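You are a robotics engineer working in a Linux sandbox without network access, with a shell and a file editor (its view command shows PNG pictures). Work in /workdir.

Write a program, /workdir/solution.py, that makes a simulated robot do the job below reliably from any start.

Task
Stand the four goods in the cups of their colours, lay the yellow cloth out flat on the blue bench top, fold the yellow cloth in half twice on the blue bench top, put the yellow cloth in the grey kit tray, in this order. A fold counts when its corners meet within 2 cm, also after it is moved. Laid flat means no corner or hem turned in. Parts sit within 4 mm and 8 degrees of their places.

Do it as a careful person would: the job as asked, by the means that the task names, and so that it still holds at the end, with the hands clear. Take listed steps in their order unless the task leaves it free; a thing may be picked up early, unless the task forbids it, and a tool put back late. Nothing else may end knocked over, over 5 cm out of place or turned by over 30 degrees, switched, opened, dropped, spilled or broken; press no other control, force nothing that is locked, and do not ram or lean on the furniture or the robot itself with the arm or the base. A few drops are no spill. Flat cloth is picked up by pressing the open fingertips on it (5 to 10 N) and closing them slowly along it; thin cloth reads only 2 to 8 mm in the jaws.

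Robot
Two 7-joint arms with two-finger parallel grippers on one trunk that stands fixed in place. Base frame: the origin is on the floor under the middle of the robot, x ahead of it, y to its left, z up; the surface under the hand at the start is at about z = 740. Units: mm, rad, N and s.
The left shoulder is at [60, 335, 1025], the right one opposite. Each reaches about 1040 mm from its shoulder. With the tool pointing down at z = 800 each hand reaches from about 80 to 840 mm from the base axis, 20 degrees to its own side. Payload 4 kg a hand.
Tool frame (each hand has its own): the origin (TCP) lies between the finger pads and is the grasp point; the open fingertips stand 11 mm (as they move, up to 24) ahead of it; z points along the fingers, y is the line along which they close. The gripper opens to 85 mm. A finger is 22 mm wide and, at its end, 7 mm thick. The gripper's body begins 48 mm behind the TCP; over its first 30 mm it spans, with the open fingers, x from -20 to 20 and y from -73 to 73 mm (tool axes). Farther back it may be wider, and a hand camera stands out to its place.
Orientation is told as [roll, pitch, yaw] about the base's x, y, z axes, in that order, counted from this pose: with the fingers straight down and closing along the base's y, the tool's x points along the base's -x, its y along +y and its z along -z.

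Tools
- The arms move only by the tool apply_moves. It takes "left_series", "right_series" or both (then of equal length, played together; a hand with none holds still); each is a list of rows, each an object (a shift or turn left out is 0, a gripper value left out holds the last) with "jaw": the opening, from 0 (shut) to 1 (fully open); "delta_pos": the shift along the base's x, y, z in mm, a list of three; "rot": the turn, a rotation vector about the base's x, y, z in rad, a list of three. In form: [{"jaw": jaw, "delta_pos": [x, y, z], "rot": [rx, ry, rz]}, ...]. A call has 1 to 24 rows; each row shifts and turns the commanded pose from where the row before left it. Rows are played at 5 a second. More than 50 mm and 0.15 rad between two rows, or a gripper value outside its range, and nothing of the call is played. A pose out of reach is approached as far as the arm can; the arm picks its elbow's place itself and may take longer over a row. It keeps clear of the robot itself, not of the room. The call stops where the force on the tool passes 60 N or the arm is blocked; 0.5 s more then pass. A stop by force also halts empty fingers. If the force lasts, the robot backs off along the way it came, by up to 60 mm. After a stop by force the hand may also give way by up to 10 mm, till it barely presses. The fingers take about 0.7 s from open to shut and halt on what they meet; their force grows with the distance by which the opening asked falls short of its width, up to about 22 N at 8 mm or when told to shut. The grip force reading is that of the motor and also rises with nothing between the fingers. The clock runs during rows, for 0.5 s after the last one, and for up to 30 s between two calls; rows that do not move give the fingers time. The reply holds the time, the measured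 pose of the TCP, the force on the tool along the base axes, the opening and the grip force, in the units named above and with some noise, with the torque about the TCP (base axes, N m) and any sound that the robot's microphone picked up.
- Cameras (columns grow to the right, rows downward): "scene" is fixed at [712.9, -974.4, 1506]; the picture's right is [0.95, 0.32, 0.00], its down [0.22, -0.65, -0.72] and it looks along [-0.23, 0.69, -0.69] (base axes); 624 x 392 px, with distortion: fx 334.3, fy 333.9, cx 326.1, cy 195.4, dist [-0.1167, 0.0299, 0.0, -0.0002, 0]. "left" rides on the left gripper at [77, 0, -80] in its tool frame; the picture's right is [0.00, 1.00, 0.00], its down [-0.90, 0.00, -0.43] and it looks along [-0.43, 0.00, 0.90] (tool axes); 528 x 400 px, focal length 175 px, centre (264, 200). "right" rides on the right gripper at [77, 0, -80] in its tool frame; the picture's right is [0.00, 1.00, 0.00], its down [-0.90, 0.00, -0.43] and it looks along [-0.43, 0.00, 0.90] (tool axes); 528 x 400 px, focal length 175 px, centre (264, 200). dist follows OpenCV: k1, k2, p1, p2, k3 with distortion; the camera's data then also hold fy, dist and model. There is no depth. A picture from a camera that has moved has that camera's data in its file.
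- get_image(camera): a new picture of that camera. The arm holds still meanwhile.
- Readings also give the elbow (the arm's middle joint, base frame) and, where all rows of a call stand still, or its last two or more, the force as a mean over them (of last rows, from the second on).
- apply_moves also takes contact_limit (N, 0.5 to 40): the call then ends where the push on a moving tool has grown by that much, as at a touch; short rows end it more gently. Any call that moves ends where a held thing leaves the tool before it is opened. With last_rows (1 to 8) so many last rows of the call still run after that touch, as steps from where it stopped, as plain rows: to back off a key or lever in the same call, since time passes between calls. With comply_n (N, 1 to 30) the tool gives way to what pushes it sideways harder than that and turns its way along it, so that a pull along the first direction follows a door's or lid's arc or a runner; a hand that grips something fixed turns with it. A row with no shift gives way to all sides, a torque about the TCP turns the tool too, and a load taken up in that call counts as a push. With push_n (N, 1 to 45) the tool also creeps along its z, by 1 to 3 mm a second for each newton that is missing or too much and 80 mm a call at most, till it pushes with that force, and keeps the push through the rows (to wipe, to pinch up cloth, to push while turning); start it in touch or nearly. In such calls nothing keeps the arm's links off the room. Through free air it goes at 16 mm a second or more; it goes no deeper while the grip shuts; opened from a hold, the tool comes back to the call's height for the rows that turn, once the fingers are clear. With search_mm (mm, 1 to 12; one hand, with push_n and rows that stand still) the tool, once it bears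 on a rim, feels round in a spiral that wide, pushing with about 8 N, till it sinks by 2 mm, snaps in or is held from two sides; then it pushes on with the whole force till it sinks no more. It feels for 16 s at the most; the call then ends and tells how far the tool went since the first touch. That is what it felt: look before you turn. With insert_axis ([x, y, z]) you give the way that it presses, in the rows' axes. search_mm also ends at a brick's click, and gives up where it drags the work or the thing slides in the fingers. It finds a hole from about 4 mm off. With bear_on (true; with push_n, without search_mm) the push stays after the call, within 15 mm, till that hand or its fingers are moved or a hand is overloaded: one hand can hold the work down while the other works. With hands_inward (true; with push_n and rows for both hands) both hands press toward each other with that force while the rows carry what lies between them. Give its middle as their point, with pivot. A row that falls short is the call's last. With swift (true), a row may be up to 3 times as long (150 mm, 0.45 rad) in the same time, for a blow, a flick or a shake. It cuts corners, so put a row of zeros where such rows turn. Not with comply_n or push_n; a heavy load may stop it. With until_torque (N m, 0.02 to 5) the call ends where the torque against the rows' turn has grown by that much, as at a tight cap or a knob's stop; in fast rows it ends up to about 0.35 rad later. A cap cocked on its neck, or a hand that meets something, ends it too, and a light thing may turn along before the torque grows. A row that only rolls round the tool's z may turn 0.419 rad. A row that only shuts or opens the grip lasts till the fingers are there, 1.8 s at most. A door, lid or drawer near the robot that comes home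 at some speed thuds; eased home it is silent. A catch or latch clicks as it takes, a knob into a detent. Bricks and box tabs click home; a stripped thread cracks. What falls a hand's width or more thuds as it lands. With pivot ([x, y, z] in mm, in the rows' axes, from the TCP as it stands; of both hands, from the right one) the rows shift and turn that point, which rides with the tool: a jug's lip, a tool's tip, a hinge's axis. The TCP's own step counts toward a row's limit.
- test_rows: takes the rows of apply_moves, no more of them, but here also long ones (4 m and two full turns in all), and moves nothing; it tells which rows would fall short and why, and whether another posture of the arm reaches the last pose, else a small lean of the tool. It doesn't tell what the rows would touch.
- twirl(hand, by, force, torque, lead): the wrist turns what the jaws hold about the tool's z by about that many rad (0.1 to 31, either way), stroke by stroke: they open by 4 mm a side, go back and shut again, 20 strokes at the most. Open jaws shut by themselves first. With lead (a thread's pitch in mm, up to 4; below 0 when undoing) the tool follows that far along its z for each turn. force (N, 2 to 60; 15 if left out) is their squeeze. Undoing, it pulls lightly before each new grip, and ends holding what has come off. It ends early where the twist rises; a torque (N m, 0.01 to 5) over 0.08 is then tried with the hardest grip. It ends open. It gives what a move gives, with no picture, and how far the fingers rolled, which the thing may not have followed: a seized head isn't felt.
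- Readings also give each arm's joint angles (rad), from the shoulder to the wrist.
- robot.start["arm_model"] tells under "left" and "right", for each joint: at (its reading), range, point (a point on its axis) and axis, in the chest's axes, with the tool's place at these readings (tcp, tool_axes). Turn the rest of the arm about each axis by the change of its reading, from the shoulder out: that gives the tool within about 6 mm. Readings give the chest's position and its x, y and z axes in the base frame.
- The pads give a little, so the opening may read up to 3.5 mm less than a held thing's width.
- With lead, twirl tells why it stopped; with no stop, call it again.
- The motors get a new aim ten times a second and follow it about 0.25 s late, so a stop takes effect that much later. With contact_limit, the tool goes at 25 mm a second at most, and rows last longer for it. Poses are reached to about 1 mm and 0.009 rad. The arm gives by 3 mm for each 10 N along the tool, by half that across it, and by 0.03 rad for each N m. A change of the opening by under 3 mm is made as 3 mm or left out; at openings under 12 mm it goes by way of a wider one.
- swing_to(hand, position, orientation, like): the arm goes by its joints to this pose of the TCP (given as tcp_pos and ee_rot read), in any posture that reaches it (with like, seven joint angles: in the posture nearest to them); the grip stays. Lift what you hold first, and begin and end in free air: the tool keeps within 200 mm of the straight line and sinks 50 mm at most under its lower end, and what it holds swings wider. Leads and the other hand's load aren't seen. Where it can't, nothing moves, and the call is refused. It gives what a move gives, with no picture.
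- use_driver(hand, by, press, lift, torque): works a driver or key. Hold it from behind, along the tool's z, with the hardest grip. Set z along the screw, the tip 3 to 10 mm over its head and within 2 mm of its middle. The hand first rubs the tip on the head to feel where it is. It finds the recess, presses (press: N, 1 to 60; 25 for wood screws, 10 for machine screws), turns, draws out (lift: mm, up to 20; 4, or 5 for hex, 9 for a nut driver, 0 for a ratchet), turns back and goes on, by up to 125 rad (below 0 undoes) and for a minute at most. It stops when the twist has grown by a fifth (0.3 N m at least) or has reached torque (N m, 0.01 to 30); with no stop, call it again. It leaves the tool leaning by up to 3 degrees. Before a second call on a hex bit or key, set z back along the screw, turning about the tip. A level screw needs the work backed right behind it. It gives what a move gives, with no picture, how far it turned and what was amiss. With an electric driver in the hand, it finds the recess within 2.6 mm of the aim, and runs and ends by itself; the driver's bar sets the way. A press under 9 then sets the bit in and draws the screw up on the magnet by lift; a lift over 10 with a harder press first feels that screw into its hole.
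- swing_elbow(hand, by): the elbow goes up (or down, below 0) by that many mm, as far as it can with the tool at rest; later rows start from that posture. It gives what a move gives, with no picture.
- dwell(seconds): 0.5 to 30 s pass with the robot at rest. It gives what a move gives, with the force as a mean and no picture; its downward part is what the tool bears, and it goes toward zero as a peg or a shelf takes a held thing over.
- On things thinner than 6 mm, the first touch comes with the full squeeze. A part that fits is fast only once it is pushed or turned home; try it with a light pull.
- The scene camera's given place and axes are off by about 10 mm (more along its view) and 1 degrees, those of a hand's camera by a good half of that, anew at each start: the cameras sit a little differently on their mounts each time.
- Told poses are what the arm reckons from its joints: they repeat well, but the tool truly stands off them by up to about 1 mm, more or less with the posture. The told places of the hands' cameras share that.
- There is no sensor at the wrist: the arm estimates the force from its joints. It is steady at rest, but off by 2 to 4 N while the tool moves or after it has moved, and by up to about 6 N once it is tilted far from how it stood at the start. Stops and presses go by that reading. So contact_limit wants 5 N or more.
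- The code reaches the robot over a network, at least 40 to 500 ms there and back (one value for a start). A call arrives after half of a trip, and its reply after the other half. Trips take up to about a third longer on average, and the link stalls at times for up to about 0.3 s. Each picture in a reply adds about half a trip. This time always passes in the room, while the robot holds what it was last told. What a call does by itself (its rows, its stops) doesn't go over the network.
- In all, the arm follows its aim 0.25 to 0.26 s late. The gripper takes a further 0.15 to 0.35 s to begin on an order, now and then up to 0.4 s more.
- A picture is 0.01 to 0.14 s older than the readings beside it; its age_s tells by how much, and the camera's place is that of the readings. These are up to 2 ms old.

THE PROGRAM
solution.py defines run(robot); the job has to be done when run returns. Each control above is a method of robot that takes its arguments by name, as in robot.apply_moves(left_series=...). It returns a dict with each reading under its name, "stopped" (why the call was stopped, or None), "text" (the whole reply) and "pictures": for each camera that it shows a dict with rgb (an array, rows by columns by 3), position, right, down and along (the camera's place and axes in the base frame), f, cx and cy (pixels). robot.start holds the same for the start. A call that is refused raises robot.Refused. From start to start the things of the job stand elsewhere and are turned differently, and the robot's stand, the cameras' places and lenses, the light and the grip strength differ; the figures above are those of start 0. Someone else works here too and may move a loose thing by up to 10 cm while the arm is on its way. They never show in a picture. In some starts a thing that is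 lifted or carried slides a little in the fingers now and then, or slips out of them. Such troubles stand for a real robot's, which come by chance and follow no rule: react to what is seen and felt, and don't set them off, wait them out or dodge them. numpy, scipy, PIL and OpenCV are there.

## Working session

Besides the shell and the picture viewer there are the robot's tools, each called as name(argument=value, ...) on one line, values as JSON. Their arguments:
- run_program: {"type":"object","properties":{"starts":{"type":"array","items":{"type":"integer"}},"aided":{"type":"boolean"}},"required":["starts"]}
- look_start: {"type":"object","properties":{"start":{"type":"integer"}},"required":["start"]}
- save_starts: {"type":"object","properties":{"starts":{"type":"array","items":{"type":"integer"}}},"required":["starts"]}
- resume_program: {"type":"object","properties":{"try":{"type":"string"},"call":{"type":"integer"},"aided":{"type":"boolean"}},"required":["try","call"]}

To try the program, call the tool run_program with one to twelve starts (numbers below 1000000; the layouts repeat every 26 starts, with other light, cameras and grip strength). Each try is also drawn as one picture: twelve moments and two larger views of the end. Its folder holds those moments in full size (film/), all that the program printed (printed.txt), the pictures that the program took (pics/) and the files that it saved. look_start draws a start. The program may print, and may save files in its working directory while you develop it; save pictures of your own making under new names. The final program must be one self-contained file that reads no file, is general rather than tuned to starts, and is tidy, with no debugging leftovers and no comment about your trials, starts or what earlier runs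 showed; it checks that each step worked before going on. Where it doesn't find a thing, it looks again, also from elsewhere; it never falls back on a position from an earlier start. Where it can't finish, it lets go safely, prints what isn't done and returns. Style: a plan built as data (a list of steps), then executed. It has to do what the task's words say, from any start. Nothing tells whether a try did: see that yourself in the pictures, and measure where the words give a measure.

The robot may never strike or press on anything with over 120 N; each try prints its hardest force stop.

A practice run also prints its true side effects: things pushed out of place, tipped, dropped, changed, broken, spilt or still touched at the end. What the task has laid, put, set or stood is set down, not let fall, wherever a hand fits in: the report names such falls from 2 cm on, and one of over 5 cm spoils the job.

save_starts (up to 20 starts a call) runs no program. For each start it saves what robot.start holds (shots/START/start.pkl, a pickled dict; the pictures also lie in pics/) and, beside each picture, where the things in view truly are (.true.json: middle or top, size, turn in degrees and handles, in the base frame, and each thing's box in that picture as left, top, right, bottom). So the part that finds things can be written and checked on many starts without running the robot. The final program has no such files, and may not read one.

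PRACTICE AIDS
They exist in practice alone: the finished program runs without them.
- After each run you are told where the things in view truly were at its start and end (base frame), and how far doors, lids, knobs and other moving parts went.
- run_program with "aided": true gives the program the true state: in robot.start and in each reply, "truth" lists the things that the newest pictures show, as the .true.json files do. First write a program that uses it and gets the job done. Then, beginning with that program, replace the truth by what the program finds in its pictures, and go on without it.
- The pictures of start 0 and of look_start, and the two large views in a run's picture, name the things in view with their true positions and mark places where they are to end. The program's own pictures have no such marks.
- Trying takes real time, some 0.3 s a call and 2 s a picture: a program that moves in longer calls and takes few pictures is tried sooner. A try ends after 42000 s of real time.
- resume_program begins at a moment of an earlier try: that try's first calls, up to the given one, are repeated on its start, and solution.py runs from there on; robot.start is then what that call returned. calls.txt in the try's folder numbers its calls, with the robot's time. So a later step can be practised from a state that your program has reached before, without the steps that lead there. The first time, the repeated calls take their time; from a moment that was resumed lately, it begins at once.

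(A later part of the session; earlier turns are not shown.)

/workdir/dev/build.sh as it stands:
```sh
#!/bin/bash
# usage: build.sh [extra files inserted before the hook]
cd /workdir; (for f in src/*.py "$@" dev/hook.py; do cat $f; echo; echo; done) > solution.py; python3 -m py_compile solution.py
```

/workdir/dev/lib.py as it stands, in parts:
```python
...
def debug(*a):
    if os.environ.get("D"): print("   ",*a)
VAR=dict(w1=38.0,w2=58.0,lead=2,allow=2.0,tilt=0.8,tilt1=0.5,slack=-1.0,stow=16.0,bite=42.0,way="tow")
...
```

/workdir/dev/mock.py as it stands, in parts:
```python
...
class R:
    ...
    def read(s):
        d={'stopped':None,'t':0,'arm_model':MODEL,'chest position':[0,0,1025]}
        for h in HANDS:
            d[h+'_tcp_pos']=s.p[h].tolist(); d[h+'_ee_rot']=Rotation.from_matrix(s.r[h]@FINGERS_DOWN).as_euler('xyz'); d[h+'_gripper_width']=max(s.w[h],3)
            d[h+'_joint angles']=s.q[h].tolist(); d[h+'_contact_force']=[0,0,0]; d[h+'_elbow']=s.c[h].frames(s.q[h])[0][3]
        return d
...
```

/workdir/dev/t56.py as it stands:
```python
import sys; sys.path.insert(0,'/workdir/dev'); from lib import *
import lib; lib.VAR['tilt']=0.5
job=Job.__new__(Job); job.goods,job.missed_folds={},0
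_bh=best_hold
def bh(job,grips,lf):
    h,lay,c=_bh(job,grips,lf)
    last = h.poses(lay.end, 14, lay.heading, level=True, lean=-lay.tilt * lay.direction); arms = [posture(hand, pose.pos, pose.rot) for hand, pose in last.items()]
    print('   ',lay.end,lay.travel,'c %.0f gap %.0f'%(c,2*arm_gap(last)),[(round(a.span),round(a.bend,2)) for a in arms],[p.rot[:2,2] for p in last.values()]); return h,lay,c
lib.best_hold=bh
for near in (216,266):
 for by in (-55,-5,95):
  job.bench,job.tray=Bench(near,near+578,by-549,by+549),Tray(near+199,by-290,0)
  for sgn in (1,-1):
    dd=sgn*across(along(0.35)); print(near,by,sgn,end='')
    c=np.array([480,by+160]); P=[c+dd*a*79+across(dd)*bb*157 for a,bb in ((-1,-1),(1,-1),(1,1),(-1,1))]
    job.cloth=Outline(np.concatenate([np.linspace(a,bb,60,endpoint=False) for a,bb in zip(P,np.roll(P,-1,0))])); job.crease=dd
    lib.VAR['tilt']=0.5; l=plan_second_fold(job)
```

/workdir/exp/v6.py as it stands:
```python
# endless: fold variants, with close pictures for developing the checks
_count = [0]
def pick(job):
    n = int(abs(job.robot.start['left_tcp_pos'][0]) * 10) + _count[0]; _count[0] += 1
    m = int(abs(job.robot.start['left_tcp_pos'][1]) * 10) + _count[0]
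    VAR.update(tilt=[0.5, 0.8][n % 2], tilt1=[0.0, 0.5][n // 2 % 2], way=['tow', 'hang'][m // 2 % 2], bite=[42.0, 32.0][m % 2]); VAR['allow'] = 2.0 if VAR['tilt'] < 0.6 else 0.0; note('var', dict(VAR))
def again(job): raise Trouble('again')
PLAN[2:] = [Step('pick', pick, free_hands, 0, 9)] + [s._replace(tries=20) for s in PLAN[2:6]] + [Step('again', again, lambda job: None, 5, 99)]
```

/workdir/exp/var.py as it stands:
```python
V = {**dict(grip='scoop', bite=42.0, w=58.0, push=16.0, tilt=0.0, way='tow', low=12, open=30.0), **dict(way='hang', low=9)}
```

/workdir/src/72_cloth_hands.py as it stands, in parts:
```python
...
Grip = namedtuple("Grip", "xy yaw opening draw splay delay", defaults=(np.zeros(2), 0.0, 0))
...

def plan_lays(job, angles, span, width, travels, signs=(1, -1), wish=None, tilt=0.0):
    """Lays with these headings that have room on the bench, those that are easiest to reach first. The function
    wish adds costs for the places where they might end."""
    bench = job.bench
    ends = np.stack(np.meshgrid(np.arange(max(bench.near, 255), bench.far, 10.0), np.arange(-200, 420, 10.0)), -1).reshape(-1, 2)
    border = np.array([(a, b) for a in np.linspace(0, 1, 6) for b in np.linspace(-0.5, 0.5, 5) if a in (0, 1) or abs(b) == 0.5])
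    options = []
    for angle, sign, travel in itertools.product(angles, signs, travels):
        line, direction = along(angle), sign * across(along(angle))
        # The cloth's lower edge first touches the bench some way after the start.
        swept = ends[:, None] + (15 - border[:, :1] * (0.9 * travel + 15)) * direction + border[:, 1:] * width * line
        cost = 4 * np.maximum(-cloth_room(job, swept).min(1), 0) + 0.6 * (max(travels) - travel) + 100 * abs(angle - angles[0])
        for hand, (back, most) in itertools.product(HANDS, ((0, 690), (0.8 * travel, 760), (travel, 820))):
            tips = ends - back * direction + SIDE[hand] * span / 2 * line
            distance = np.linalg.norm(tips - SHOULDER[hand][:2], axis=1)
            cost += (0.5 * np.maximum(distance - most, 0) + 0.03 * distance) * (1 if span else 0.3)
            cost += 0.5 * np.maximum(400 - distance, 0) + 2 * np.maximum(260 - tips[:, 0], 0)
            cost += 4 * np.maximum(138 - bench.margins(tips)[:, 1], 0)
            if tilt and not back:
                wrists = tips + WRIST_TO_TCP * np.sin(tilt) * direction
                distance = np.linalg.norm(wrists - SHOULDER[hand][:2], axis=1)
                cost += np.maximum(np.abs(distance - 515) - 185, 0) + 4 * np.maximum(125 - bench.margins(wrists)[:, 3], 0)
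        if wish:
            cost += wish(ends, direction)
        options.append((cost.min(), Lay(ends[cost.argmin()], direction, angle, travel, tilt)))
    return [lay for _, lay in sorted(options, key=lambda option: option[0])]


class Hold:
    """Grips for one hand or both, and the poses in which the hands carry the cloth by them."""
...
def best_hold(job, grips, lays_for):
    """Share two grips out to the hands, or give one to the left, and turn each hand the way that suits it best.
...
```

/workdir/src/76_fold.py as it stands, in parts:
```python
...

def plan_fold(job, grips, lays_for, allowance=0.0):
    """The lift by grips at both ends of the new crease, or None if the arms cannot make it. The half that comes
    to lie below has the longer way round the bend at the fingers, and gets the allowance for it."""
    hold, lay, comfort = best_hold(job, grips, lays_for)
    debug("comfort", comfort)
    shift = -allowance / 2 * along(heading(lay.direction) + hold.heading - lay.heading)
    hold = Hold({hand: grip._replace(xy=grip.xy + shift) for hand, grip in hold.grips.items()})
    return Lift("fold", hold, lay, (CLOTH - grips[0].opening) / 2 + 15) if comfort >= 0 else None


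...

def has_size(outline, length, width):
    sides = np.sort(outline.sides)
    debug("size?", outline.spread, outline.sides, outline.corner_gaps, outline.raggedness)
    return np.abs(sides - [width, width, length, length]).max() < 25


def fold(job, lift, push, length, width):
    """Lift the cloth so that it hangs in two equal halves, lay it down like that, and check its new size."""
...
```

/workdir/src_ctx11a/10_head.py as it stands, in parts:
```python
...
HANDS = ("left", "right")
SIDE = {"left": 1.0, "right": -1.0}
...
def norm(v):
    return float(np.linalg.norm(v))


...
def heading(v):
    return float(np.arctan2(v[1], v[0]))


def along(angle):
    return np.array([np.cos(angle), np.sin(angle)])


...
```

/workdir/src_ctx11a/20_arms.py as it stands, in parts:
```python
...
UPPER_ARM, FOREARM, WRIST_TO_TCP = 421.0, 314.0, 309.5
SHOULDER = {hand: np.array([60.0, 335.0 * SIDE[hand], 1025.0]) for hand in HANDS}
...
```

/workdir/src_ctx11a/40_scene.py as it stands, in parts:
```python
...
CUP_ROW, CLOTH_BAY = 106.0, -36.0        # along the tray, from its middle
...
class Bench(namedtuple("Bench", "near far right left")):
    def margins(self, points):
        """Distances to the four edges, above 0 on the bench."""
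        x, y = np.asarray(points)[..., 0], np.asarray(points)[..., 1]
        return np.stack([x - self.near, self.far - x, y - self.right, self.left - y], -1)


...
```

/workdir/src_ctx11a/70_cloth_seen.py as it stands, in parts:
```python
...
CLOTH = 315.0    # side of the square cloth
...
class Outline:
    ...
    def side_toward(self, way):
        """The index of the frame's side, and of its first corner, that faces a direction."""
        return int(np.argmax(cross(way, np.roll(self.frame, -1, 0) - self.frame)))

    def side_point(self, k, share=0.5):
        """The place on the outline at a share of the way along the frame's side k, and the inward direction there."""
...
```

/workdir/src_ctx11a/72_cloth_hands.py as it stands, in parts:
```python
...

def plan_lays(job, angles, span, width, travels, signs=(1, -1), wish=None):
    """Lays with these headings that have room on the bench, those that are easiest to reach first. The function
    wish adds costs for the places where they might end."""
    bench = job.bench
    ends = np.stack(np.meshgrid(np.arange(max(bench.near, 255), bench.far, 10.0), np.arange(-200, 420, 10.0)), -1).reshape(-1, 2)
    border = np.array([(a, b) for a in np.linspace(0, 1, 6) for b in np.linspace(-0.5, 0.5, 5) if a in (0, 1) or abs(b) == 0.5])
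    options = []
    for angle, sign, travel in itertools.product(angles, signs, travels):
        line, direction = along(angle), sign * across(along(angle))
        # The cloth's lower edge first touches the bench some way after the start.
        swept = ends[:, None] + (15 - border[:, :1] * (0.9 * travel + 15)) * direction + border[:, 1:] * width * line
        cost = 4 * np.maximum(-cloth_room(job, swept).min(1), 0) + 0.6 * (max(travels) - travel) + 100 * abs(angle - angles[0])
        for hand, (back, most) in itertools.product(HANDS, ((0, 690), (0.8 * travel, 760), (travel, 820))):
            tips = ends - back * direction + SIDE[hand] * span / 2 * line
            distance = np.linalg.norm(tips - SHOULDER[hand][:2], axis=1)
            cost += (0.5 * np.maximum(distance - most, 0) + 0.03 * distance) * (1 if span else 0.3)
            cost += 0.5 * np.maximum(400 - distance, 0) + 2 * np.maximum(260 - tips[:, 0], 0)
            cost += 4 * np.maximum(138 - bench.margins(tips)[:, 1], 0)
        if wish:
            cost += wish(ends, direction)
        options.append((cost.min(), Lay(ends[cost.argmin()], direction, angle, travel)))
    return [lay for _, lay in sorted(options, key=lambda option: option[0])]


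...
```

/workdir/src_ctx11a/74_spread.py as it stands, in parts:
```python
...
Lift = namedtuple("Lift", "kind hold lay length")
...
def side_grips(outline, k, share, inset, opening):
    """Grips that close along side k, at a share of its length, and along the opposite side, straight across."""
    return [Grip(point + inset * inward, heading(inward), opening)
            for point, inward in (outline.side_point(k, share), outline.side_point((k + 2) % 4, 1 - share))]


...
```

```bash
cd /workdir && python3 - <<'E'
p='src/72_cloth_hands.py'; s=open(p).read()
s=s.replace(", wish=None, tilt=0.0):",", wish=None):")
a=s.index("            if tilt and not back:"); b=s.index("        if wish:")
s=s[:a]+s[b:]
s=s.replace("direction, angle, travel, tilt)))","direction, angle, travel)))")
open(p,'w').write(s)
p='src/76_fold.py'; s=open(p).read()
a=s.index("def plan_fold("); b=s.index("def has_size")
s=s[:a]+'''def plan_fold(job, grips, angle, width, travels, signs, wish, tilt, allowance):
    """The lift by grips at both ends of the new crease, or None if the arms cannot make it. The half that comes
    to lie below has the longer way round the bend at the fingers, and gets the allowance for it."""
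    def lays_for(hold):
        def costs(ends, direction):
            cost = wish(ends, direction)
            for hand, grip in hold.grips.items():
                aside = SIDE[hand] * (hold.span / 2 + WRIST_TO_TCP * grip.splay) * along(angle)
                wrists = ends + aside + WRIST_TO_TCP * np.sin(tilt) * direction
                cost += 3 * np.maximum(np.abs(np.linalg.norm(wrists - SHOULDER[hand][:2], axis=1) - 495) - 210, 0)
                cost += 4 * np.maximum(125 - job.bench.margins(wrists)[:, 3], 0)
            return cost

        return [lay._replace(tilt=tilt) for lay in plan_lays(job, [angle], hold.span, width, travels, signs, costs)]

    hold, lay, comfort = best_hold(job, grips, lays_for)
    debug("comfort", comfort)
    shift = -allowance / 2 * along(heading(lay.direction) + hold.heading - lay.heading)
    hold = Hold({hand: grip._replace(xy=grip.xy + shift) for hand, grip in hold.grips.items()})
    return Lift("fold", hold, lay, (CLOTH - grips[0].opening) / 2 + 15) if comfort >= 0 else None


def plan_first_fold(job):
    """Turned in the air by most of a quarter turn, the cloth lies right for both hands at the next fold."""
    def handy(ends, direction):
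        far = sum(np.maximum(np.linalg.norm(ends - 55 * direction - SHOULDER[hand][:2], axis=1) - 690, 0) for hand in HANDS)
        return far + 2 * np.maximum(415 - np.linalg.norm(ends - SHOULDER["left"][:2], axis=1), 0)

    sides = np.roll(job.cloth.frame, -1, 0) - job.cloth.frame
    grips = side_grips(job.cloth, int(abs(sides[0, 1]) > abs(sides[1, 1])), 0.5, 12.0, min(VAR["w1"] + 20 * job.missed_folds, 78.0))
    return next(filter(None, (plan_fold(job, grips, 0.35, CLOTH, [270, 240], [1, -1], handy, tilt, 4.0 - 3 * tilt)
                              for tilt in (VAR["tilt1"], 0.0))), None)


def plan_second_fold(job):
    """At the open side the fingertips stand level and well inside the edges, so that they hold both layers;
    the hand at the first crease leans out of the way. The new crease comes to lie toward the robot."""
    def by_the_tray(ends, _):
        return 0.4 * np.linalg.norm(ends - job.tray.point(CLOTH_BAY, 0) - [10, 310], axis=1)

    grips = []
    for way, inset, splay, delay in ((-job.crease, 25.0, 0.0, VAR["lead"]), (job.crease, 17.0, 0.33, 0)):
        point, inward = job.cloth.side_point(job.cloth.side_toward(way))
        grips.append(Grip(point + inset * inward, heading(inward), VAR["w2"], splay=splay, delay=delay))
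    return next(filter(None, (plan_fold(job, grips, np.pi / 2, CLOTH / 2, [250, 220], [1], by_the_tray, tilt, 6.0 - 6 * tilt)
                              for tilt in (VAR["tilt"], 0.5, 0.35))), None)


'''+s[b:]
open(p,'w').write(s)
E
python3 dev/t56.py | cut -c1-100 | head -8; python3 dev/t54.py 048; dev/build.sh exp/dbg.py exp/pic.py exp/v6.py; sed -i 's/^VAR=.*/&/' dev/lib.py; timeout 500 python3 dev/mock.py 2>&1 | cut -c1-200 | grep -v "hold \(tip\|edge\|length\|turn\)" | head -40
```

```text
216 -55 1    [395. -40.] 250 c 9 gap 47 [(278, 0.58), (295, 0.44)] [array([ 0.45, -0.32]), array([ 0
216 -55 -1    [395.  40.] 250 c 15 gap 47 [(295, 0.44), (278, 0.58)] [array([ 0.48, -0.  ]), array([
216 -5 1    [395. -40.] 250 c 12 gap 47 [(278, 0.58), (295, 0.44)] [array([ 0.45, -0.32]), array([ 0
216 -5 -1    [395.  40.] 250 c 15 gap 47 [(295, 0.44), (278, 0.58)] [array([ 0.48, -0.  ]), array([0
216 95 1    [435.  60.] 220 c -12 gap 47 [(249, 0.67), (400, 0.43)] [array([ 0.45, -0.32]), array([ 
    [435.  60.] 220 c -12 gap 47 [(249, 0.67), (400, 0.43)] [array([ 0.45, -0.32]), array([ 0.48, -0
    [435.  80.] 220 c 22 gap 47 [(282, 0.39), (444, 0.42)] [array([ 0.32, -0.32]), array([ 0.34, -0.
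216 95 -1    [405.  70.] 250 c 18 gap 47 [(278, 0.45), (308, 0.49)] [array([ 0.48, -0.  ]), array([0
76 near 216 f1 [495. 100.] [ 0.34 -0.94] 270 tilt 0.5 f2 [435.  40.] 220 tilt 0.8 0.3s
76 near 216 f1 [495. 100.] [ 0.34 -0.94] 270 tilt 0.5 f2 [435.  40.] 220 tilt 0.8 0.3s
77 near 216 f1 [495. 100.] [ 0.34 -0.94] 270 tilt 0.5 f2 [435.  40.] 220 tilt 0.8 0.2s
78 near 266 f1 [456. 160.] [-0.34  0.94] 270 tilt 0.5 f2 [456. -50.] 250 tilt 0.8 0.2s
78 near 266 f1 [456. 160.] [-0.34  0.94] 270 tilt 0.5 f2 [456. -50.] 250 tilt 0.8 0.3s
79 near 415 f1 [585. 140.] [-0.34  0.94] 240 tilt 0.5 f2 [565.  10.] 250 tilt 0.8 0.3s
81 near 365 f1 [545. 170.] [-0.34  0.94] 270 tilt 0.5 f2 [535. -40.] 250 tilt 0.8 0.3s
82 near 365 f1 [545. 180.] [-0.34  0.94] 270 tilt 0.5 f2 [535. -30.] 250 tilt 0.8 0.3s
84 near 266 f1 [446. 180.] [-0.34  0.94] 270 tilt 0.5 f2 [476. -40.] 220 tilt 0.8 0.3s
85 near 416 f1 [576. 200.] [-0.34  0.94] 240 tilt 0.5 f2 [546.  70.] 250 tilt 0.8 0.3s
86 near 365 f1 [545. 180.] [-0.34  0.94] 270 tilt 0.5 f2 [535.  20.] 250 tilt 0.8 0.3s
86 near 365 f1 [545. 180.] [-0.34  0.94] 270 tilt 0.5 f2 [535.  20.] 250 tilt 0.8 0.3s
87 near 267 f1 [447. 170.] [-0.34  0.94] 270 tilt 0.5 f2 [457. -50.] 250 tilt 0.8 0.3s
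87 near 267 f1 [447. 170.] [-0.34  0.94] 270 tilt 0.5 f2 [457. -50.] 250 tilt 0.8 0.2s
Bench(near=216, far=794, right=-604, left=494)
   sw0  tow   sw1  tow   sw0  tow    c 39.0    c 39.0   sw2  hold  1.57 291 lay [495. -20.] [ 0.34 -0.94] 270
Traceback (most recent call last):
  File "/workdir/dev/mock.py", line 79, in <module>
    for title,STEP in [p[:2] for p in PLAN[2:7] if p[0]!='pick']: STEP(job)
                                                                  ~~~~^^^^^
  File "solution.py", line 2286, in fold_once
  File "solution.py", line 2440, in fold
TypeError: 'NoneType' object is not subscriptable
```

```bash
cd /workdir && echo 'VAR.update(tilt=0.8, tilt1=0.5, way="hang")' > exp/var.py; dev/build.sh exp/dbg.py exp/var.py; timeout 500 python3 dev/mock.py 2>&1 | cut -c1-200 | grep -v "hold \(tip\|edge\|length\|turn\)" | head -40
```

```text
Bench(near=216, far=794, right=-604, left=494)
   sw0  tow   sw1  tow   sw0  tow    c 14.0    c 14.0   sw2  hold  1.57 291 lay [485.  80.] [ 0.34 -0.94] 270
    c 1.0   sw1  hold  1.92 115 lay [435.  40.] [-1.  0.] 220
  {'rj4': -5, 'gap': -31, 'lj4': 1, 'lj5': -53, 'lj7': -85} sw6  hold stow 0.0 0 lay [ 379. -345.] [ 0. -1.] 0
FAILED Trouble('the cloth is not all in the tray')
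Bench(near=420, far=998, right=-454, left=644)
    c 11.0    c 11.0   sw0  hold  1.57 291 lay [580. 200.] [-0.34  0.94] 240
    c 18.0   sw0  hold  1.92 115 lay [550.  70.] [-1.  0.] 250
  {'lj4': 7, 'rj7': -89} sw10  hold stow 0.0 0 lay [ 583. -195.] [ 0. -1.] 0
FAILED Trouble('the cloth is not all in the tray')
Bench(near=420, far=998, right=-604, left=494)
   sw0  tow   sw1  tow   sw0  tow    c 40.0    c 40.0   sw2  hold  1.57 291 lay [590. 140.] [-0.34  0.94] 240
    c 44.0   sw0  hold  1.92 115 lay [560. -20.] [-1.  0.] 250
  {'rj7': -141} sw7  hold stow 0.0 0 lay [ 583. -345.] [ 0. -1.] 0
FAILED Trouble('the cloth is not all in the tray')
Bench(near=216, far=794, right=-454, left=644)
   sw0  tow   sw0  tow   sw2  tow    c 14.0    c 14.0   sw1  hold  1.57 291 lay [495. 100.] [ 0.34 -0.94] 270
    c -8.0    c 18.0   sw1  hold  1.92 115 lay [405.  70.] [-1.  0.] 250
  {'lj5': -56, 'rj7': -87, 'lj7': -74, 'rj5': -29} sw4  hold stow 0.0 0 lay [ 379. -195.] [ 0. -1.] 0
FAILED Trouble('the cloth is not all in the tray')
Bench(near=216, far=794, right=-554, left=544)
   sw1  tow   sw0  tow   sw0  tow    c 18.0    c 18.0   sw2  hold  1.57 291 lay [485. 150.] [ 0.34 -0.94] 240
    c -83.0    c -19.0    c 21.0   sw0  hold  1.92 115 lay [435. 180.] [-1.  0.] 220
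   sw1  hold stow 0.0 0 lay [362.02 -72.22] [-0.99 -0.11] 0
FAILED Trouble('the cloth is not all in the tray')
```

```bash
cd /workdir && dev/build.sh exp/dbg.py exp/pic.py exp/v6.py
```

```text
(no output)
```

run_program(starts=[88,89,90,91,92,93,94,95,96,97,98,99], aided=true)

```text
start 88: the program ran to its end; ended at 1800 s after 825 calls; force stops 0; side effects: none; picture: runs/052_start88/film.png
truly, at the start (base frame, mm): teal spray bottle middle [559.0, -45.0, 794.0], turned -119.0 degrees; orange keyboard brush middle [581.0, -260.0, 779.0], turned -64.0 degrees; red air blower middle [701.0, -128.0, 796.0], turned -79.0 degrees; purple swab tube middle [526.0, -177.0, 786.0], turned 121.0 degrees; yellow cloth middle [436.0, 216.0, 761.0], its own corners [[386.0, 187.0, 741.0], [467.0, 135.0, 741.0], [378.0, 168.0, 741.0], [481.0, 339.0, 741.0]], 22% lying open; blue bench top top [505.0, -5.0, 740.0], turned -90.0 degrees; grey kit tray top [362.0, -72.0, 744.0], turned -174.0 degrees; grey kit tray middle [366.0, -108.0, 755.0], turned -174.0 degrees
truly, at the end (base frame, mm): teal spray bottle middle [455.0, -209.0, 798.0], turned -85.0 degrees; orange keyboard brush middle [404.0, -212.0, 783.0], turned -49.0 degrees; red air blower middle [350.0, -218.0, 800.0], turned 18.0 degrees; purple swab tube middle [295.0, -224.0, 790.0], turned 153.0 degrees; yellow cloth middle [568.0, 222.0, 742.0], its own corners [[724.0, 379.0, 741.0], [722.0, 69.0, 752.0], [410.0, 68.0, 741.0], [413.0, 376.0, 741.0]], 99% lying open; blue bench top top [505.0, -5.0, 740.0], turned -90.0 degrees; grey kit tray top [361.0, -75.0, 744.0], turned -174.0 degrees; grey kit tray middle [364.0, -111.0, 755.0], turned -174.0 degrees; red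 scrap tray middle [485.0, -770.0, 754.0], turned -90.0 degrees
CRASH

start 89: the program ran to its end; ended at 1801 s after 727 calls; force stops 0; side effects: none; picture: runs/052_start89/film.png
truly, at the start (base frame, mm): teal spray bottle middle [747.0, -89.0, 794.0], turned -22.0 degrees; orange keyboard brush middle [711.0, 30.0, 779.0], turned -175.0 degrees; red air blower middle [868.0, -184.0, 796.0], turned -43.0 degrees; purple swab tube middle [563.0, 39.0, 786.0], turned -96.0 degrees; yellow cloth middle [687.0, 147.0, 763.0], its own corners [[636.0, 131.0, 741.0], [686.0, 51.0, 741.0], [615.0, 101.0, 763.0], [767.0, 224.0, 741.0]], 18% lying open; blue bench top top [705.0, -5.0, 740.0], turned -90.0 degrees; grey kit tray top [579.0, -295.0, 744.0], turned -90.0 degrees; grey kit tray middle [615.0, -295.0, 755.0], turned -90.0 degrees
truly, at the end (base frame, mm): teal spray bottle middle [721.0, -215.0, 798.0], turned 180.0 degrees; orange keyboard brush middle [723.0, -266.0, 783.0], turned -62.0 degrees; red air blower middle [721.0, -319.0, 800.0], turned -99.0 degrees; purple swab tube middle [722.0, -377.0, 790.0], turned -136.0 degrees; yellow cloth middle [602.0, 36.0, 743.0], its own corners [[451.0, -120.0, 741.0], [760.0, -109.0, 746.0], [758.0, 185.0, 741.0], [450.0, 186.0, 741.0]], 95% lying open; blue bench top top [705.0, -5.0, 740.0], turned -90.0 degrees; grey kit tray top [579.0, -295.0, 744.0], turned -90.0 degrees; grey kit tray middle [615.0, -295.0, 755.0], turned -90.0 degrees; red scrap tray middle [685.0, -770.0, 754.0], turned -90.0 degrees
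CRASH

start 90: the program ran to its end; ended at 1803 s after 805 calls; force stops 0; side effects: none; picture: runs/052_start90/film.png
truly, at the start (base frame, mm): teal spray bottle middle [655.0, 109.0, 794.0], turned -40.0 degrees; orange keyboard brush middle [593.0, -32.0, 779.0], turned 96.0 degrees; red air blower middle [764.0, -57.0, 796.0], turned 41.0 degrees; purple swab tube middle [395.0, -7.0, 786.0], turned 70.0 degrees; yellow cloth middle [595.0, 271.0, 760.0], its own corners [[552.0, 288.0, 741.0], [593.0, 195.0, 741.0], [553.0, 233.0, 779.0], [686.0, 379.0, 744.0]], 22% lying open; blue bench top top [605.0, 95.0, 740.0], turned -90.0 degrees; grey kit tray top [479.0, -195.0, 744.0], turned -90.0 degrees; grey kit tray middle [515.0, -195.0, 755.0], turned -90.0 degrees
truly, at the end (base frame, mm): teal spray bottle middle [622.0, -115.0, 798.0], turned 145.0 degrees; orange keyboard brush middle [622.0, -167.0, 783.0], turned 83.0 degrees; red air blower middle [622.0, -220.0, 800.0], turned -130.0 degrees; purple swab tube middle [623.0, -276.0, 790.0], turned 20.0 degrees; yellow cloth middle [502.0, 166.0, 742.0], its own corners [[608.0, -32.0, 747.0], [692.0, 269.0, 751.0], [399.0, 364.0, 745.0], [311.0, 66.0, 737.0]], 99% lying open; blue bench top top [605.0, 95.0, 740.0], turned -90.0 degrees; grey kit tray top [479.0, -195.0, 744.0], turned -90.0 degrees; red scrap tray middle [585.0, -670.0, 754.0], turned -90.0 degrees; grey kit tray middle [515.0, -195.0, 755.0], turned -90.0 degrees
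CRASH

start 91: the program ran to its end; ended at 1801 s after 754 calls; force stops 0; side effects: ck cloth is still touched; picture: runs/052_start91/film.png
truly, at the start (base frame, mm): teal spray bottle middle [686.0, -132.0, 794.0], turned 143.0 degrees; orange keyboard brush middle [529.0, -163.0, 779.0], turned -151.0 degrees; red air blower middle [427.0, -151.0, 796.0], turned 132.0 degrees; purple swab tube middle [617.0, -141.0, 786.0], turned 125.0 degrees; yellow cloth middle [583.0, 131.0, 760.0], its own corners [[540.0, 103.0, 741.0], [613.0, 41.0, 741.0], [538.0, 77.0, 781.0], [644.0, 225.0, 744.0]], 21% lying open; blue bench top top [655.0, -55.0, 740.0], turned -90.0 degrees; grey kit tray top [529.0, -345.0, 744.0], turned -90.0 degrees; grey kit tray middle [565.0, -345.0, 755.0], turned -90.0 degrees
truly, at the end (base frame, mm): teal spray bottle middle [672.0, -266.0, 798.0], turned 131.0 degrees; orange keyboard brush middle [672.0, -317.0, 783.0], turned -169.0 degrees; red air blower middle [670.0, -370.0, 800.0], turned -103.0 degrees; purple swab tube middle [672.0, -428.0, 790.0], turned 62.0 degrees; yellow cloth middle [525.0, -350.0, 753.0], its own corners [[575.0, -271.0, 747.0], [556.0, -272.0, 759.0], [551.0, -259.0, 768.0], [558.0, -278.0, 769.0]], 20% lying open; blue bench top top [655.0, -55.0, 740.0], turned -90.0 degrees; grey kit tray top [529.0, -345.0, 744.0], turned -90.0 degrees; grey kit tray middle [565.0, -345.0, 755.0], turned -90.0 degrees; red scrap tray middle [635.0, -820.0, 754.0], turned -90.0 degrees
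CRASH

start 92: the program ran to its end; ended at 1803 s after 718 calls; force stops 0; side effects: none; picture: runs/052_start92/film.png
truly, at the start (base frame, mm): teal spray bottle middle [811.0, -53.0, 794.0], turned 133.0 degrees; orange keyboard brush middle [524.0, -102.0, 779.0], turned 43.0 degrees; red air blower middle [426.0, 30.0, 796.0], turned -60.0 degrees; purple swab tube middle [660.0, -46.0, 786.0], turned 167.0 degrees; yellow cloth middle [527.0, 192.0, 759.0], its own corners [[497.0, 177.0, 741.0], [581.0, 122.0, 741.0], [487.0, 145.0, 772.0], [559.0, 321.0, 744.0]], 22% lying open; blue bench top top [655.0, -5.0, 740.0], turned -90.0 degrees; grey kit tray top [529.0, -295.0, 744.0], turned -90.0 degrees; grey kit tray middle [565.0, -295.0, 755.0], turned -90.0 degrees
truly, at the end (base frame, mm): teal spray bottle middle [672.0, -217.0, 798.0], turned -14.0 degrees; orange keyboard brush middle [671.0, -267.0, 783.0], turned 24.0 degrees; red air blower middle [671.0, -321.0, 800.0], turned -92.0 degrees; purple swab tube middle [672.0, -376.0, 790.0], turned 138.0 degrees; yellow cloth middle [583.0, 31.0, 743.0], its own corners [[424.0, 183.0, 741.0], [731.0, 187.0, 741.0], [735.0, -52.0, 744.0], [446.0, -129.0, 741.0]], 90% lying open; blue bench top top [655.0, -5.0, 740.0], turned -90.0 degrees; grey kit tray top [529.0, -295.0, 744.0], turned -90.0 degrees; grey kit tray middle [565.0, -295.0, 755.0], turned -90.0 degrees
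CRASH

start 93: the program ran to its end; ended at 1804 s after 849 calls; force stops 0; side effects: ck cloth is still touched; picture: runs/052_start93/film.png
truly, at the start (base frame, mm): teal spray bottle middle [746.0, -191.0, 794.0], turned 146.0 degrees; orange keyboard brush middle [544.0, -49.0, 779.0], turned 50.0 degrees; red air blower middle [670.0, -112.0, 796.0], turned 5.0 degrees; purple swab tube middle [431.0, -112.0, 786.0], turned -174.0 degrees; yellow cloth middle [556.0, 253.0, 764.0], its own corners [[506.0, 234.0, 742.0], [565.0, 178.0, 741.0], [491.0, 220.0, 760.0], [631.0, 355.0, 741.0]], 20% lying open; blue bench top top [605.0, -5.0, 740.0], turned -90.0 degrees; grey kit tray top [479.0, -295.0, 744.0], turned -90.0 degrees; grey kit tray middle [515.0, -295.0, 755.0], turned -90.0 degrees
truly, at the end (base frame, mm): teal spray bottle middle [620.0, -217.0, 798.0], turned -14.0 degrees; orange keyboard brush middle [622.0, -266.0, 783.0], turned 27.0 degrees; red air blower middle [622.0, -320.0, 800.0], turned -3.0 degrees; purple swab tube middle [621.0, -376.0, 790.0], turned -12.0 degrees; yellow cloth middle [586.0, 37.0, 748.0], its own corners [[722.0, -86.0, 741.0], [430.0, -77.0, 741.0], [493.0, 27.0, 755.0], [711.0, 173.0, 750.0]], 65% lying open; blue bench top top [605.0, -5.0, 740.0], turned -90.0 degrees; grey kit tray top [479.0, -295.0, 744.0], turned -90.0 degrees; grey kit tray middle [515.0, -295.0, 755.0], turned -90.0 degrees
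CRASH

start 94: the program ran to its end; ended at 1801 s after 1122 calls; force stops 0; side effects: none; picture: runs/052_start94/film.png
truly, at the start (base frame, mm): teal spray bottle middle [603.0, -130.0, 794.0], turned 12.0 degrees; orange keyboard brush middle [453.0, -68.0, 779.0], turned 108.0 degrees; red air blower middle [515.0, -25.0, 796.0], turned 63.0 degrees; purple swab tube middle [290.0, -95.0, 786.0], turned -126.0 degrees; yellow cloth middle [408.0, 183.0, 764.0], its own corners [[361.0, 175.0, 741.0], [419.0, 99.0, 741.0], [348.0, 143.0, 758.0], [491.0, 298.0, 742.0]], 21% lying open; blue bench top top [505.0, -5.0, 740.0], turned -90.0 degrees; grey kit tray top [379.0, -295.0, 744.0], turned -90.0 degrees; grey kit tray middle [415.0, -295.0, 755.0], turned -90.0 degrees
truly, at the end (base frame, mm): teal spray bottle middle [522.0, -217.0, 798.0], turned 6.0 degrees; orange keyboard brush middle [522.0, -268.0, 783.0], turned 48.0 degrees; red air blower middle [522.0, -321.0, 800.0], turned 41.0 degrees; purple swab tube middle [522.0, -377.0, 790.0], turned -178.0 degrees; yellow cloth middle [436.0, 236.0, 760.0], its own corners [[463.0, 227.0, 741.0], [461.0, 275.0, 741.0], [529.0, 157.0, 744.0], [426.0, 208.0, 746.0]], 20% lying open; blue bench top top [505.0, -5.0, 740.0], turned -90.0 degrees; grey kit tray top [379.0, -295.0, 744.0], turned -90.0 degrees; grey kit tray middle [415.0, -295.0, 755.0], turned -90.0 degrees; red scrap tray middle [485.0, -770.0, 754.0], turned -90.0 degrees
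CRASH

start 95: the program ran to its end; ended at 1801 s after 928 calls; force stops 0; side effects: none; picture: runs/052_start95/film.png
truly, at the start (base frame, mm): teal spray bottle middle [418.0, -161.0, 794.0], turned -56.0 degrees; orange keyboard brush middle [799.0, -159.0, 779.0], turned -144.0 degrees; red air blower middle [596.0, -70.0, 796.0], turned -103.0 degrees; purple swab tube middle [596.0, -175.0, 786.0], turned -103.0 degrees; yellow cloth middle [515.0, 73.0, 765.0], its own corners [[482.0, 45.0, 741.0], [582.0, 7.0, 741.0], [504.0, -13.0, 742.0], [533.0, 178.0, 742.0]], 18% lying open; blue bench top top [605.0, -55.0, 740.0], turned -90.0 degrees; grey kit tray top [479.0, -345.0, 744.0], turned -90.0 degrees; grey kit tray middle [515.0, -345.0, 755.0], turned -90.0 degrees
truly, at the end (base frame, mm): teal spray bottle middle [622.0, -266.0, 798.0], turned -75.0 degrees; orange keyboard brush middle [622.0, -315.0, 783.0], turned -66.0 degrees; red air blower middle [622.0, -367.0, 800.0], turned 27.0 degrees; purple swab tube middle [622.0, -426.0, 790.0], turned -129.0 degrees; yellow cloth middle [479.0, 231.0, 754.0], its own corners [[461.0, 129.0, 758.0], [533.0, 167.0, 766.0], [569.0, 218.0, 758.0], [566.0, 269.0, 771.0]], 23% lying open; blue bench top top [605.0, -55.0, 740.0], turned -90.0 degrees; grey kit tray top [479.0, -345.0, 744.0], turned -90.0 degrees; grey kit tray middle [515.0, -345.0, 755.0], turned -90.0 degrees; red scrap tray middle [585.0, -820.0, 754.0], turned -90.0 degrees
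CRASH

start 96: the program ran to its end; ended at 1810 s after 846 calls; force stops 0; side effects: ck cloth is still touched; picture: runs/052_start96/film.png
truly, at the start (base frame, mm): teal spray bottle middle [466.0, 0.0, 794.0], turned 38.0 degrees; orange keyboard brush middle [671.0, -139.0, 779.0], turned 75.0 degrees; red air blower middle [301.0, -126.0, 796.0], turned 85.0 degrees; purple swab tube middle [510.0, -88.0, 786.0], turned -134.0 degrees; yellow cloth middle [399.0, 237.0, 761.0], its own corners [[362.0, 213.0, 741.0], [437.0, 145.0, 741.0], [374.0, 153.0, 741.0], [444.0, 344.0, 743.0]], 22% lying open; blue bench top top [505.0, -5.0, 740.0], turned -90.0 degrees; grey kit tray top [379.0, -295.0, 744.0], turned -90.0 degrees; grey kit tray middle [415.0, -295.0, 755.0], turned -90.0 degrees
truly, at the end (base frame, mm): teal spray bottle middle [522.0, -217.0, 798.0], turned 13.0 degrees; orange keyboard brush middle [521.0, -267.0, 783.0], turned 66.0 degrees; red air blower middle [521.0, -320.0, 800.0], turned 57.0 degrees; purple swab tube middle [521.0, -376.0, 790.0], turned 168.0 degrees; yellow cloth middle [491.0, 120.0, 748.0], its own corners [[499.0, -77.0, 741.0], [480.0, 41.0, 744.0], [457.0, 343.0, 741.0], [478.0, 104.0, 741.0]], 36% lying open; blue bench top top [505.0, -5.0, 740.0], turned -90.0 degrees; grey kit tray top [379.0, -295.0, 744.0], turned -90.0 degrees; grey kit tray middle [415.0, -295.0, 755.0], turned -90.0 degrees
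CRASH

start 97: the program ran to its end; ended at 1803 s after 827 calls; force stops 0; side effects: none; picture: runs/052_start97/film.png
truly, at the start (base frame, mm): teal spray bottle middle [709.0, -114.0, 794.0], turned 84.0 degrees; orange keyboard brush middle [563.0, -12.0, 779.0], turned -163.0 degrees; red air blower middle [535.0, -173.0, 796.0], turned -98.0 degrees; purple swab tube middle [653.0, -39.0, 786.0], turned 87.0 degrees; yellow cloth middle [686.0, 120.0, 763.0], its own corners [[638.0, 102.0, 741.0], [715.0, 33.0, 741.0], [650.0, 37.0, 754.0], [720.0, 251.0, 741.0]], 22% lying open; blue bench top top [705.0, -55.0, 740.0], turned -90.0 degrees; grey kit tray top [579.0, -345.0, 744.0], turned -90.0 degrees; grey kit tray middle [615.0, -345.0, 755.0], turned -90.0 degrees
truly, at the end (base frame, mm): teal spray bottle middle [722.0, -267.0, 798.0], turned 71.0 degrees; orange keyboard brush middle [722.0, -317.0, 783.0], turned 166.0 degrees; red air blower middle [722.0, -370.0, 800.0], turned -121.0 degrees; purple swab tube middle [721.0, -426.0, 790.0], turned 52.0 degrees; yellow cloth middle [572.0, 108.0, 749.0], its own corners [[641.0, 30.0, 763.0], [538.0, 272.0, 772.0], [522.0, 26.0, 750.0], [568.0, -75.0, 754.0]], 48% lying open; blue bench top top [705.0, -55.0, 740.0], turned -90.0 degrees; grey kit tray top [579.0, -345.0, 744.0], turned -90.0 degrees; grey kit tray middle [615.0, -345.0, 755.0], turned -90.0 degrees
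CRASH

start 98: the program ran to its end; ended at 1802 s after 850 calls; force stops 0; side effects: none; picture: runs/052_start98/film.png
truly, at the start (base frame, mm): teal spray bottle middle [552.0, -98.0, 794.0], turned 58.0 degrees; orange keyboard brush middle [649.0, -198.0, 779.0], turned 40.0 degrees; red air blower middle [716.0, -110.0, 796.0], turned -22.0 degrees; purple swab tube middle [446.0, -132.0, 786.0], turned 47.0 degrees; yellow cloth middle [496.0, 139.0, 764.0], its own corners [[451.0, 137.0, 741.0], [500.0, 55.0, 741.0], [439.0, 90.0, 762.0], [564.0, 252.0, 742.0]], 21% lying open; blue bench top top [605.0, -55.0, 740.0], turned -90.0 degrees; grey kit tray top [479.0, -345.0, 744.0], turned -90.0 degrees; grey kit tray middle [515.0, -345.0, 755.0], turned -90.0 degrees
truly, at the end (base frame, mm): teal spray bottle middle [622.0, -265.0, 798.0], turned 38.0 degrees; orange keyboard brush middle [622.0, -316.0, 783.0], turned 24.0 degrees; red air blower middle [621.0, -371.0, 800.0], turned 178.0 degrees; purple swab tube middle [622.0, -426.0, 790.0], turned 11.0 degrees; yellow cloth middle [463.0, -11.0, 747.0], its own corners [[643.0, 45.0, 741.0], [460.0, -201.0, 751.0], [477.0, -96.0, 764.0], [433.0, 179.0, 752.0]], 61% lying open; blue bench top top [605.0, -55.0, 740.0], turned -90.0 degrees; grey kit tray top [479.0, -345.0, 744.0], turned -90.0 degrees; grey kit tray middle [515.0, -345.0, 755.0], turned -90.0 degrees; red scrap tray middle [585.0, -820.0, 754.0], turned -90.0 degrees
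CRASH

start 99: the program ran to its end; ended at 1802 s after 711 calls; force stops 0; side effects: none; picture: runs/052_start99/film.png
truly, at the start (base frame, mm): teal spray bottle middle [700.0, -122.0, 794.0], turned 147.0 degrees; orange keyboard brush middle [503.0, 16.0, 779.0], turned -103.0 degrees; red air blower middle [689.0, 27.0, 796.0], turned -130.0 degrees; purple swab tube middle [636.0, -126.0, 786.0], turned -168.0 degrees; yellow cloth middle [602.0, 119.0, 762.0], its own corners [[570.0, 89.0, 741.0], [669.0, 56.0, 741.0], [557.0, 54.0, 767.0], [622.0, 254.0, 741.0]], 20% lying open; blue bench top top [705.0, -5.0, 740.0], turned -90.0 degrees; grey kit tray top [579.0, -295.0, 744.0], turned -90.0 degrees; grey kit tray middle [615.0, -295.0, 755.0], turned -90.0 degrees
truly, at the end (base frame, mm): teal spray bottle middle [722.0, -216.0, 798.0], turned 139.0 degrees; orange keyboard brush middle [722.0, -266.0, 783.0], turned -135.0 degrees; red air blower middle [721.0, -320.0, 800.0], turned 167.0 degrees; purple swab tube middle [722.0, -376.0, 790.0], turned 135.0 degrees; yellow cloth middle [653.0, 41.0, 742.0], its own corners [[824.0, 181.0, 741.0], [791.0, -130.0, 748.0], [480.0, -97.0, 743.0], [536.0, 205.0, 745.0]], 98% lying open; blue bench top top [705.0, -5.0, 740.0], turned -90.0 degrees; grey kit tray top [579.0, -295.0, 744.0], turned -90.0 degrees; grey kit tray middle [615.0, -295.0, 755.0], turned -90.0 degrees; red scrap tray middle [685.0, -770.0, 754.0], turned -90.0 degrees
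CRASH
```

```bash
cd /workdir && python3 dev/story.py 052 | cut -c1-700
```

```text
start88 t252-1796  start!it_slid_in_the_fingers!it_is_not_seen_in_its_22 T31 T25 T42 tipMISS42 length!stopped_in_row_2_(left40 T45 length!stopped_in_row_21_(lef40 T40 length!stopped_in_row_20_(lef47 T50 L37 edgeMISS37 T28 length!stopped_in_row_1_(left35 T46 L39 E86 E85 w92 w93 w94{12} g93{12} b94{12} g92{12,12} g91{4,3} g94{13} b94{4} U71 E88 w95 w99{10} g99{9} b99{9} g99{9,4} g98 b99{12} g99{12,2} U78 E93 w99 g100{10} b99{10} g99{10,1,10} g99{10} b99{9} g100{8,4} U78 E90 w99{11} g99{10} b99{10} g99{10,1,10} g99{11} b99{8} g99{7,5} U79 E97 w99{3,0,10} g99{11} b100{7} g100
start89 t348-1775  start!it_slid_in_the_fingers!it_is_not_seen_in_its_!it_is_not_seen_in_its_!it_slid_in_the_fingers!it_is_not_seen_in_its_19 T29 L61 E81 length!stopped_in_row_4_(righ35 T37 L35 E41 L39 E67 T49 L51 E78 L53 edge!stopped_in_row_4_(righ53 T48 L52 E71 L50 E59 T45 L56 E75 L56 E75 tip!stopped_in_row_16_(lef25 T44 L45 edgeMISS43 E73 L60 E85 E91 w93 w97 w99{3,5} g99{4,2,11} g99{9} b99{9} g99{9} U74 E93 w99{2,3,10} g99{10} b99{9} g99{10,5} g98{3} E93 w98{2,3} g99{9} b99{7} g99{7,4} U76
start90 t208-1785  start!it_is_not_seen_in_its_23 T43 L50 E58 T56 L58 E85 w96 w96 w<442>100{5,1,1,4} F[8,15] F[31] S[34] -!!again.26 T20 T19 T23 T38 lengthMISS38 L50 E88 w97 w98{6} g<440>98{2,3,1,-3} F[4,7] F[26] -!!right_hand_out_of_reach,_27 T18 T30 L49 T28 T30 L33 E73 w92 w96 w<432>97{3,-1,1,0} F[10,19] F[20] -!!right_hand_out_of_reach,_26 T18 T14 T17 T25 L39 E82 w96 w95 w98{9} g98{10} b98{9} g98{9,1,9} g99{9}
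start91 t217-1785  S21 T41 L41 edgeMISS44 edge!stopped_in_row_15_(rig27 T34 L38 E39 T46 L58 E68 E94 w98{9} g99{9} b99{10} g98{10,4} g99 b99 g99{3} U75 E95 w100 g100 b100{10} g100{10,3,9} g100{9} b101{5,1} U79 E95 w100{3,10} g101{10} b101{6} g101{6,2,2} U76 E97 w99{8} g<438>100{5,1,1,2} F[7,9] F[35] S[33] -!!again.28 T25 T40 L43 E77 w86 w91 w96 w98{3,6} g<434>99{3,-2,2} F[6,17] F[22] S[30] -!!again.28
start92 t265-1778  start!it_is_not_seen_in_its_!it_is_not_seen_in_its_!it_is_not_seen_in_its_22 T53 L59 edgeMISS59 E87 w91 w100{9} g100{5} b<437>100{4,2,1,4} F[4,11] F[13] -!!right_hand_out_of_reach,_26 T23 T34 L44 E67 L48 E95 w99{2,2,11} g99{9} b<441>99{3,1} F[3,14] F[22] S[21] -!!again.28 T15 T11 T13 T14 T17 T40 L53 E87 w<429>98{4,2,3,2} F[9,9] F[26] S[40] -!!again.27 T19 T18 T23 T40 L54 E86 w89
start93 t237-1787  start!stopped_in_row_14_(rig!it_is_not_seen_in_its_20 T39 L62 E94 w96 w95 w<434>99{3,1,1,4} F[7,13] F[22] S[30] -!!again.26 T26 T38 L29 E46 L30 E80 w89 w89 E92 w<436>99{1,2,3,1} F[3,13] F[17] -!!stopped_in_row_9_(left_ha26 tip!left_hand_out_of_reach26 T34 T32 L49 E77 w81 E93 w<436>98{1,3,2,1} F[13,22] fold!!left_hand_out_of_reach,_a26 T16 T29 length!right_hand_out_of_reac!!right_hand_out_of_reach,_26 T44 L27 T37 L43 E48 L41 E47 T48 T30 L47
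start94 t168-1789  start!it_is_not_seen_in_its_22 T48 L56 E86 E95 w99{1,3,4,5} g<436>100{3} F[8,8] F[25] -!!stopped_in_row_6_(left_ha26 tip!stopped_in_row_8_(left21 tip!stopped_in_row_9_(left20 tip!stopped_in_row_3_(left20 tip!stopped_in_row_4_(left20 tip!stopped_in_row_4_(left20 tip!stopped_in_row_4_(left20 tip!stopped_in_row_4_(left20 tip!stopped_in_row_4_(left!!the_cloth_does_not_lie_fl20 tip!stopped_in_row_4_(left20 tip!stopped_in_row_4_(left20 tip!stopped_in_row_4_(left20 tip!stopped_in_row_4_(left20 tip!stopped_in_row_4_(left20 tip!stopped_in_row_4_(left20 tip!stopped_in_row_4_(left20 tip!stopped_in_row_4_(left!!the_cloth_does_not_lie_fl20 tip!stopped_in_row_4_(left20 tip!stopped_in_ro
start95 t293-1798  start!stopped_in_row_21_(rig!it_is_not_seen_in_its_18 T20 T34 L52 E72 E84 w97{10} g98{11} b98{11} g98{11,2,5,1} U74 E95 w98{2,3,11} g98{10} b98{8} g98{7,2} U76 E94 w98{10} g98{10} b98{10} g98{10,2,2,0} U75 E94 w98{2,2,10} g98{10} b98{7} g98{6,1} U76 E94 w98{10} g98{11} b98{11} g98{9,2,3,1} U75 E95 w98{1,2,9} g98{8} b99{8} g99{9,3} U79 E96 w98{11} g98{11} b98{11} g98{11,1,2,2} U43 T36 T34 L20 E28 T38 T39 L42 E49 L53 edgeMISS53 E92 w94 w<435>97{1,3,3,1} F[6,29] F[18] -!!stopped_in_row_10_(left_h26 tip!left_hand_out_of_reach24
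start96 t143-1788  start!it_is_not_seen_in_its_22 T39 L51 E86 w97{4,4} g98 b99{7} g99{6,4} U76 E96 w100{12} g100{12} b100{12} g100{12,2,1,2} U79 E96 w100{3,3,10} g100{8} b100{6} g99{6,3} U75 E94 w99{6} g99{5} b99{5} g98{5,2,2,2} fold!!stopped_in_row_3_(left_ha88 w96 w<438>99{5,2,3,2} F[2,6] F[12] S[20] -!!again.26 T23 T44 L29 E40 L43 E64 E90 w97{4,2,11} g97{11} b96{8} g97{8,-0} U77 E94 w98{6} g98{5} b<429>98{5,2,3,1} F[7,18] fold!!right_hand_out_of_reach,_27 tip!left_hand_out_of_reach19 T32 L45 E45 L52 E88 w95 w97{-0,4,0,-0} fold!!the_cloth_slipped_out_of_41 T38
start97 t146-1799  S22 T31 L62 E93 w99{0,1,2,5} g<442>99{3} F[4,6] F[11] S[20] -!!again.27 T30 L35 E78 E93 w97{5} g<433>98{2,2,-1,0} F[7,10] F[12] S[15] -!!again.27 T19 T23 T38 L44 E46 L49 E49 T37 T46 L46 E87 w97{1,1,-0,9} g98{9} b98{9} g98{9} U76 E96 w98{4,2,7} g98{7} b99{6} g98{7,-0} E91 w94 w95 g98 b98 g97{2,15} g98{11} b98{8} g98{8,2} U77 E87 w92 w91 w92{3,5} g92{3,4,-1} w93 w97{-0,4,1,5} g97{3} edge!stopped_in_row_4_(left46 T34 L36 T46 length!stopped_in_row_4_(righ28 T49
start98 t190-1770  S21 T34 L56 E84 w85 w84 E95 w99{-0} g99 b99 g99{1,4} U78 E96 w99{11} g99{11} b99{10} g99{5,1} g100{2,1} U75 E95 w99{2} g98 b98 g98{3,2} U78 E93 w98{3,11} g98{11} b98{9} g99{9,1,1} U74 E94 w99{2,10} g99{11} b99 g99{11,3,2} U76 E97 w99{3,10} g99{11} b99{7} g99{7,0,2} U75 E95 w<434>98{2,4,3,3} F[4,5] F[29] -!!stopped_in_row_3_(left_ha27 tip!left_hand_out_of_reach22 T23 T28 T44 length!right_hand_out_of_reac52 T50
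start99 t161-1783  start!it_is_not_seen_in_its_!it_is_not_seen_in_its_21 T35 L56 E90 w100{6} g99{6} b<439>99{4,2,1,1} F[4,12] F[15] S[22] -!!again.27 T16 T15 T19 T40 L30 E49 L57 E65 E64 E73 T52 T38 L48 E60 E61 E86 w87 T50 T44 L60 E74 L51 E64 T36 T55 L57 E87 w90 w90 E89 w98{5} g98{4,2,9} g98{10} b98{10} g98{10,8} g98{6} b99{4} E34 T36 T37 lengthMISS36 lengthMISS36 L58 E84 L49 E84 E90 w95 w97{2,3,3}
```

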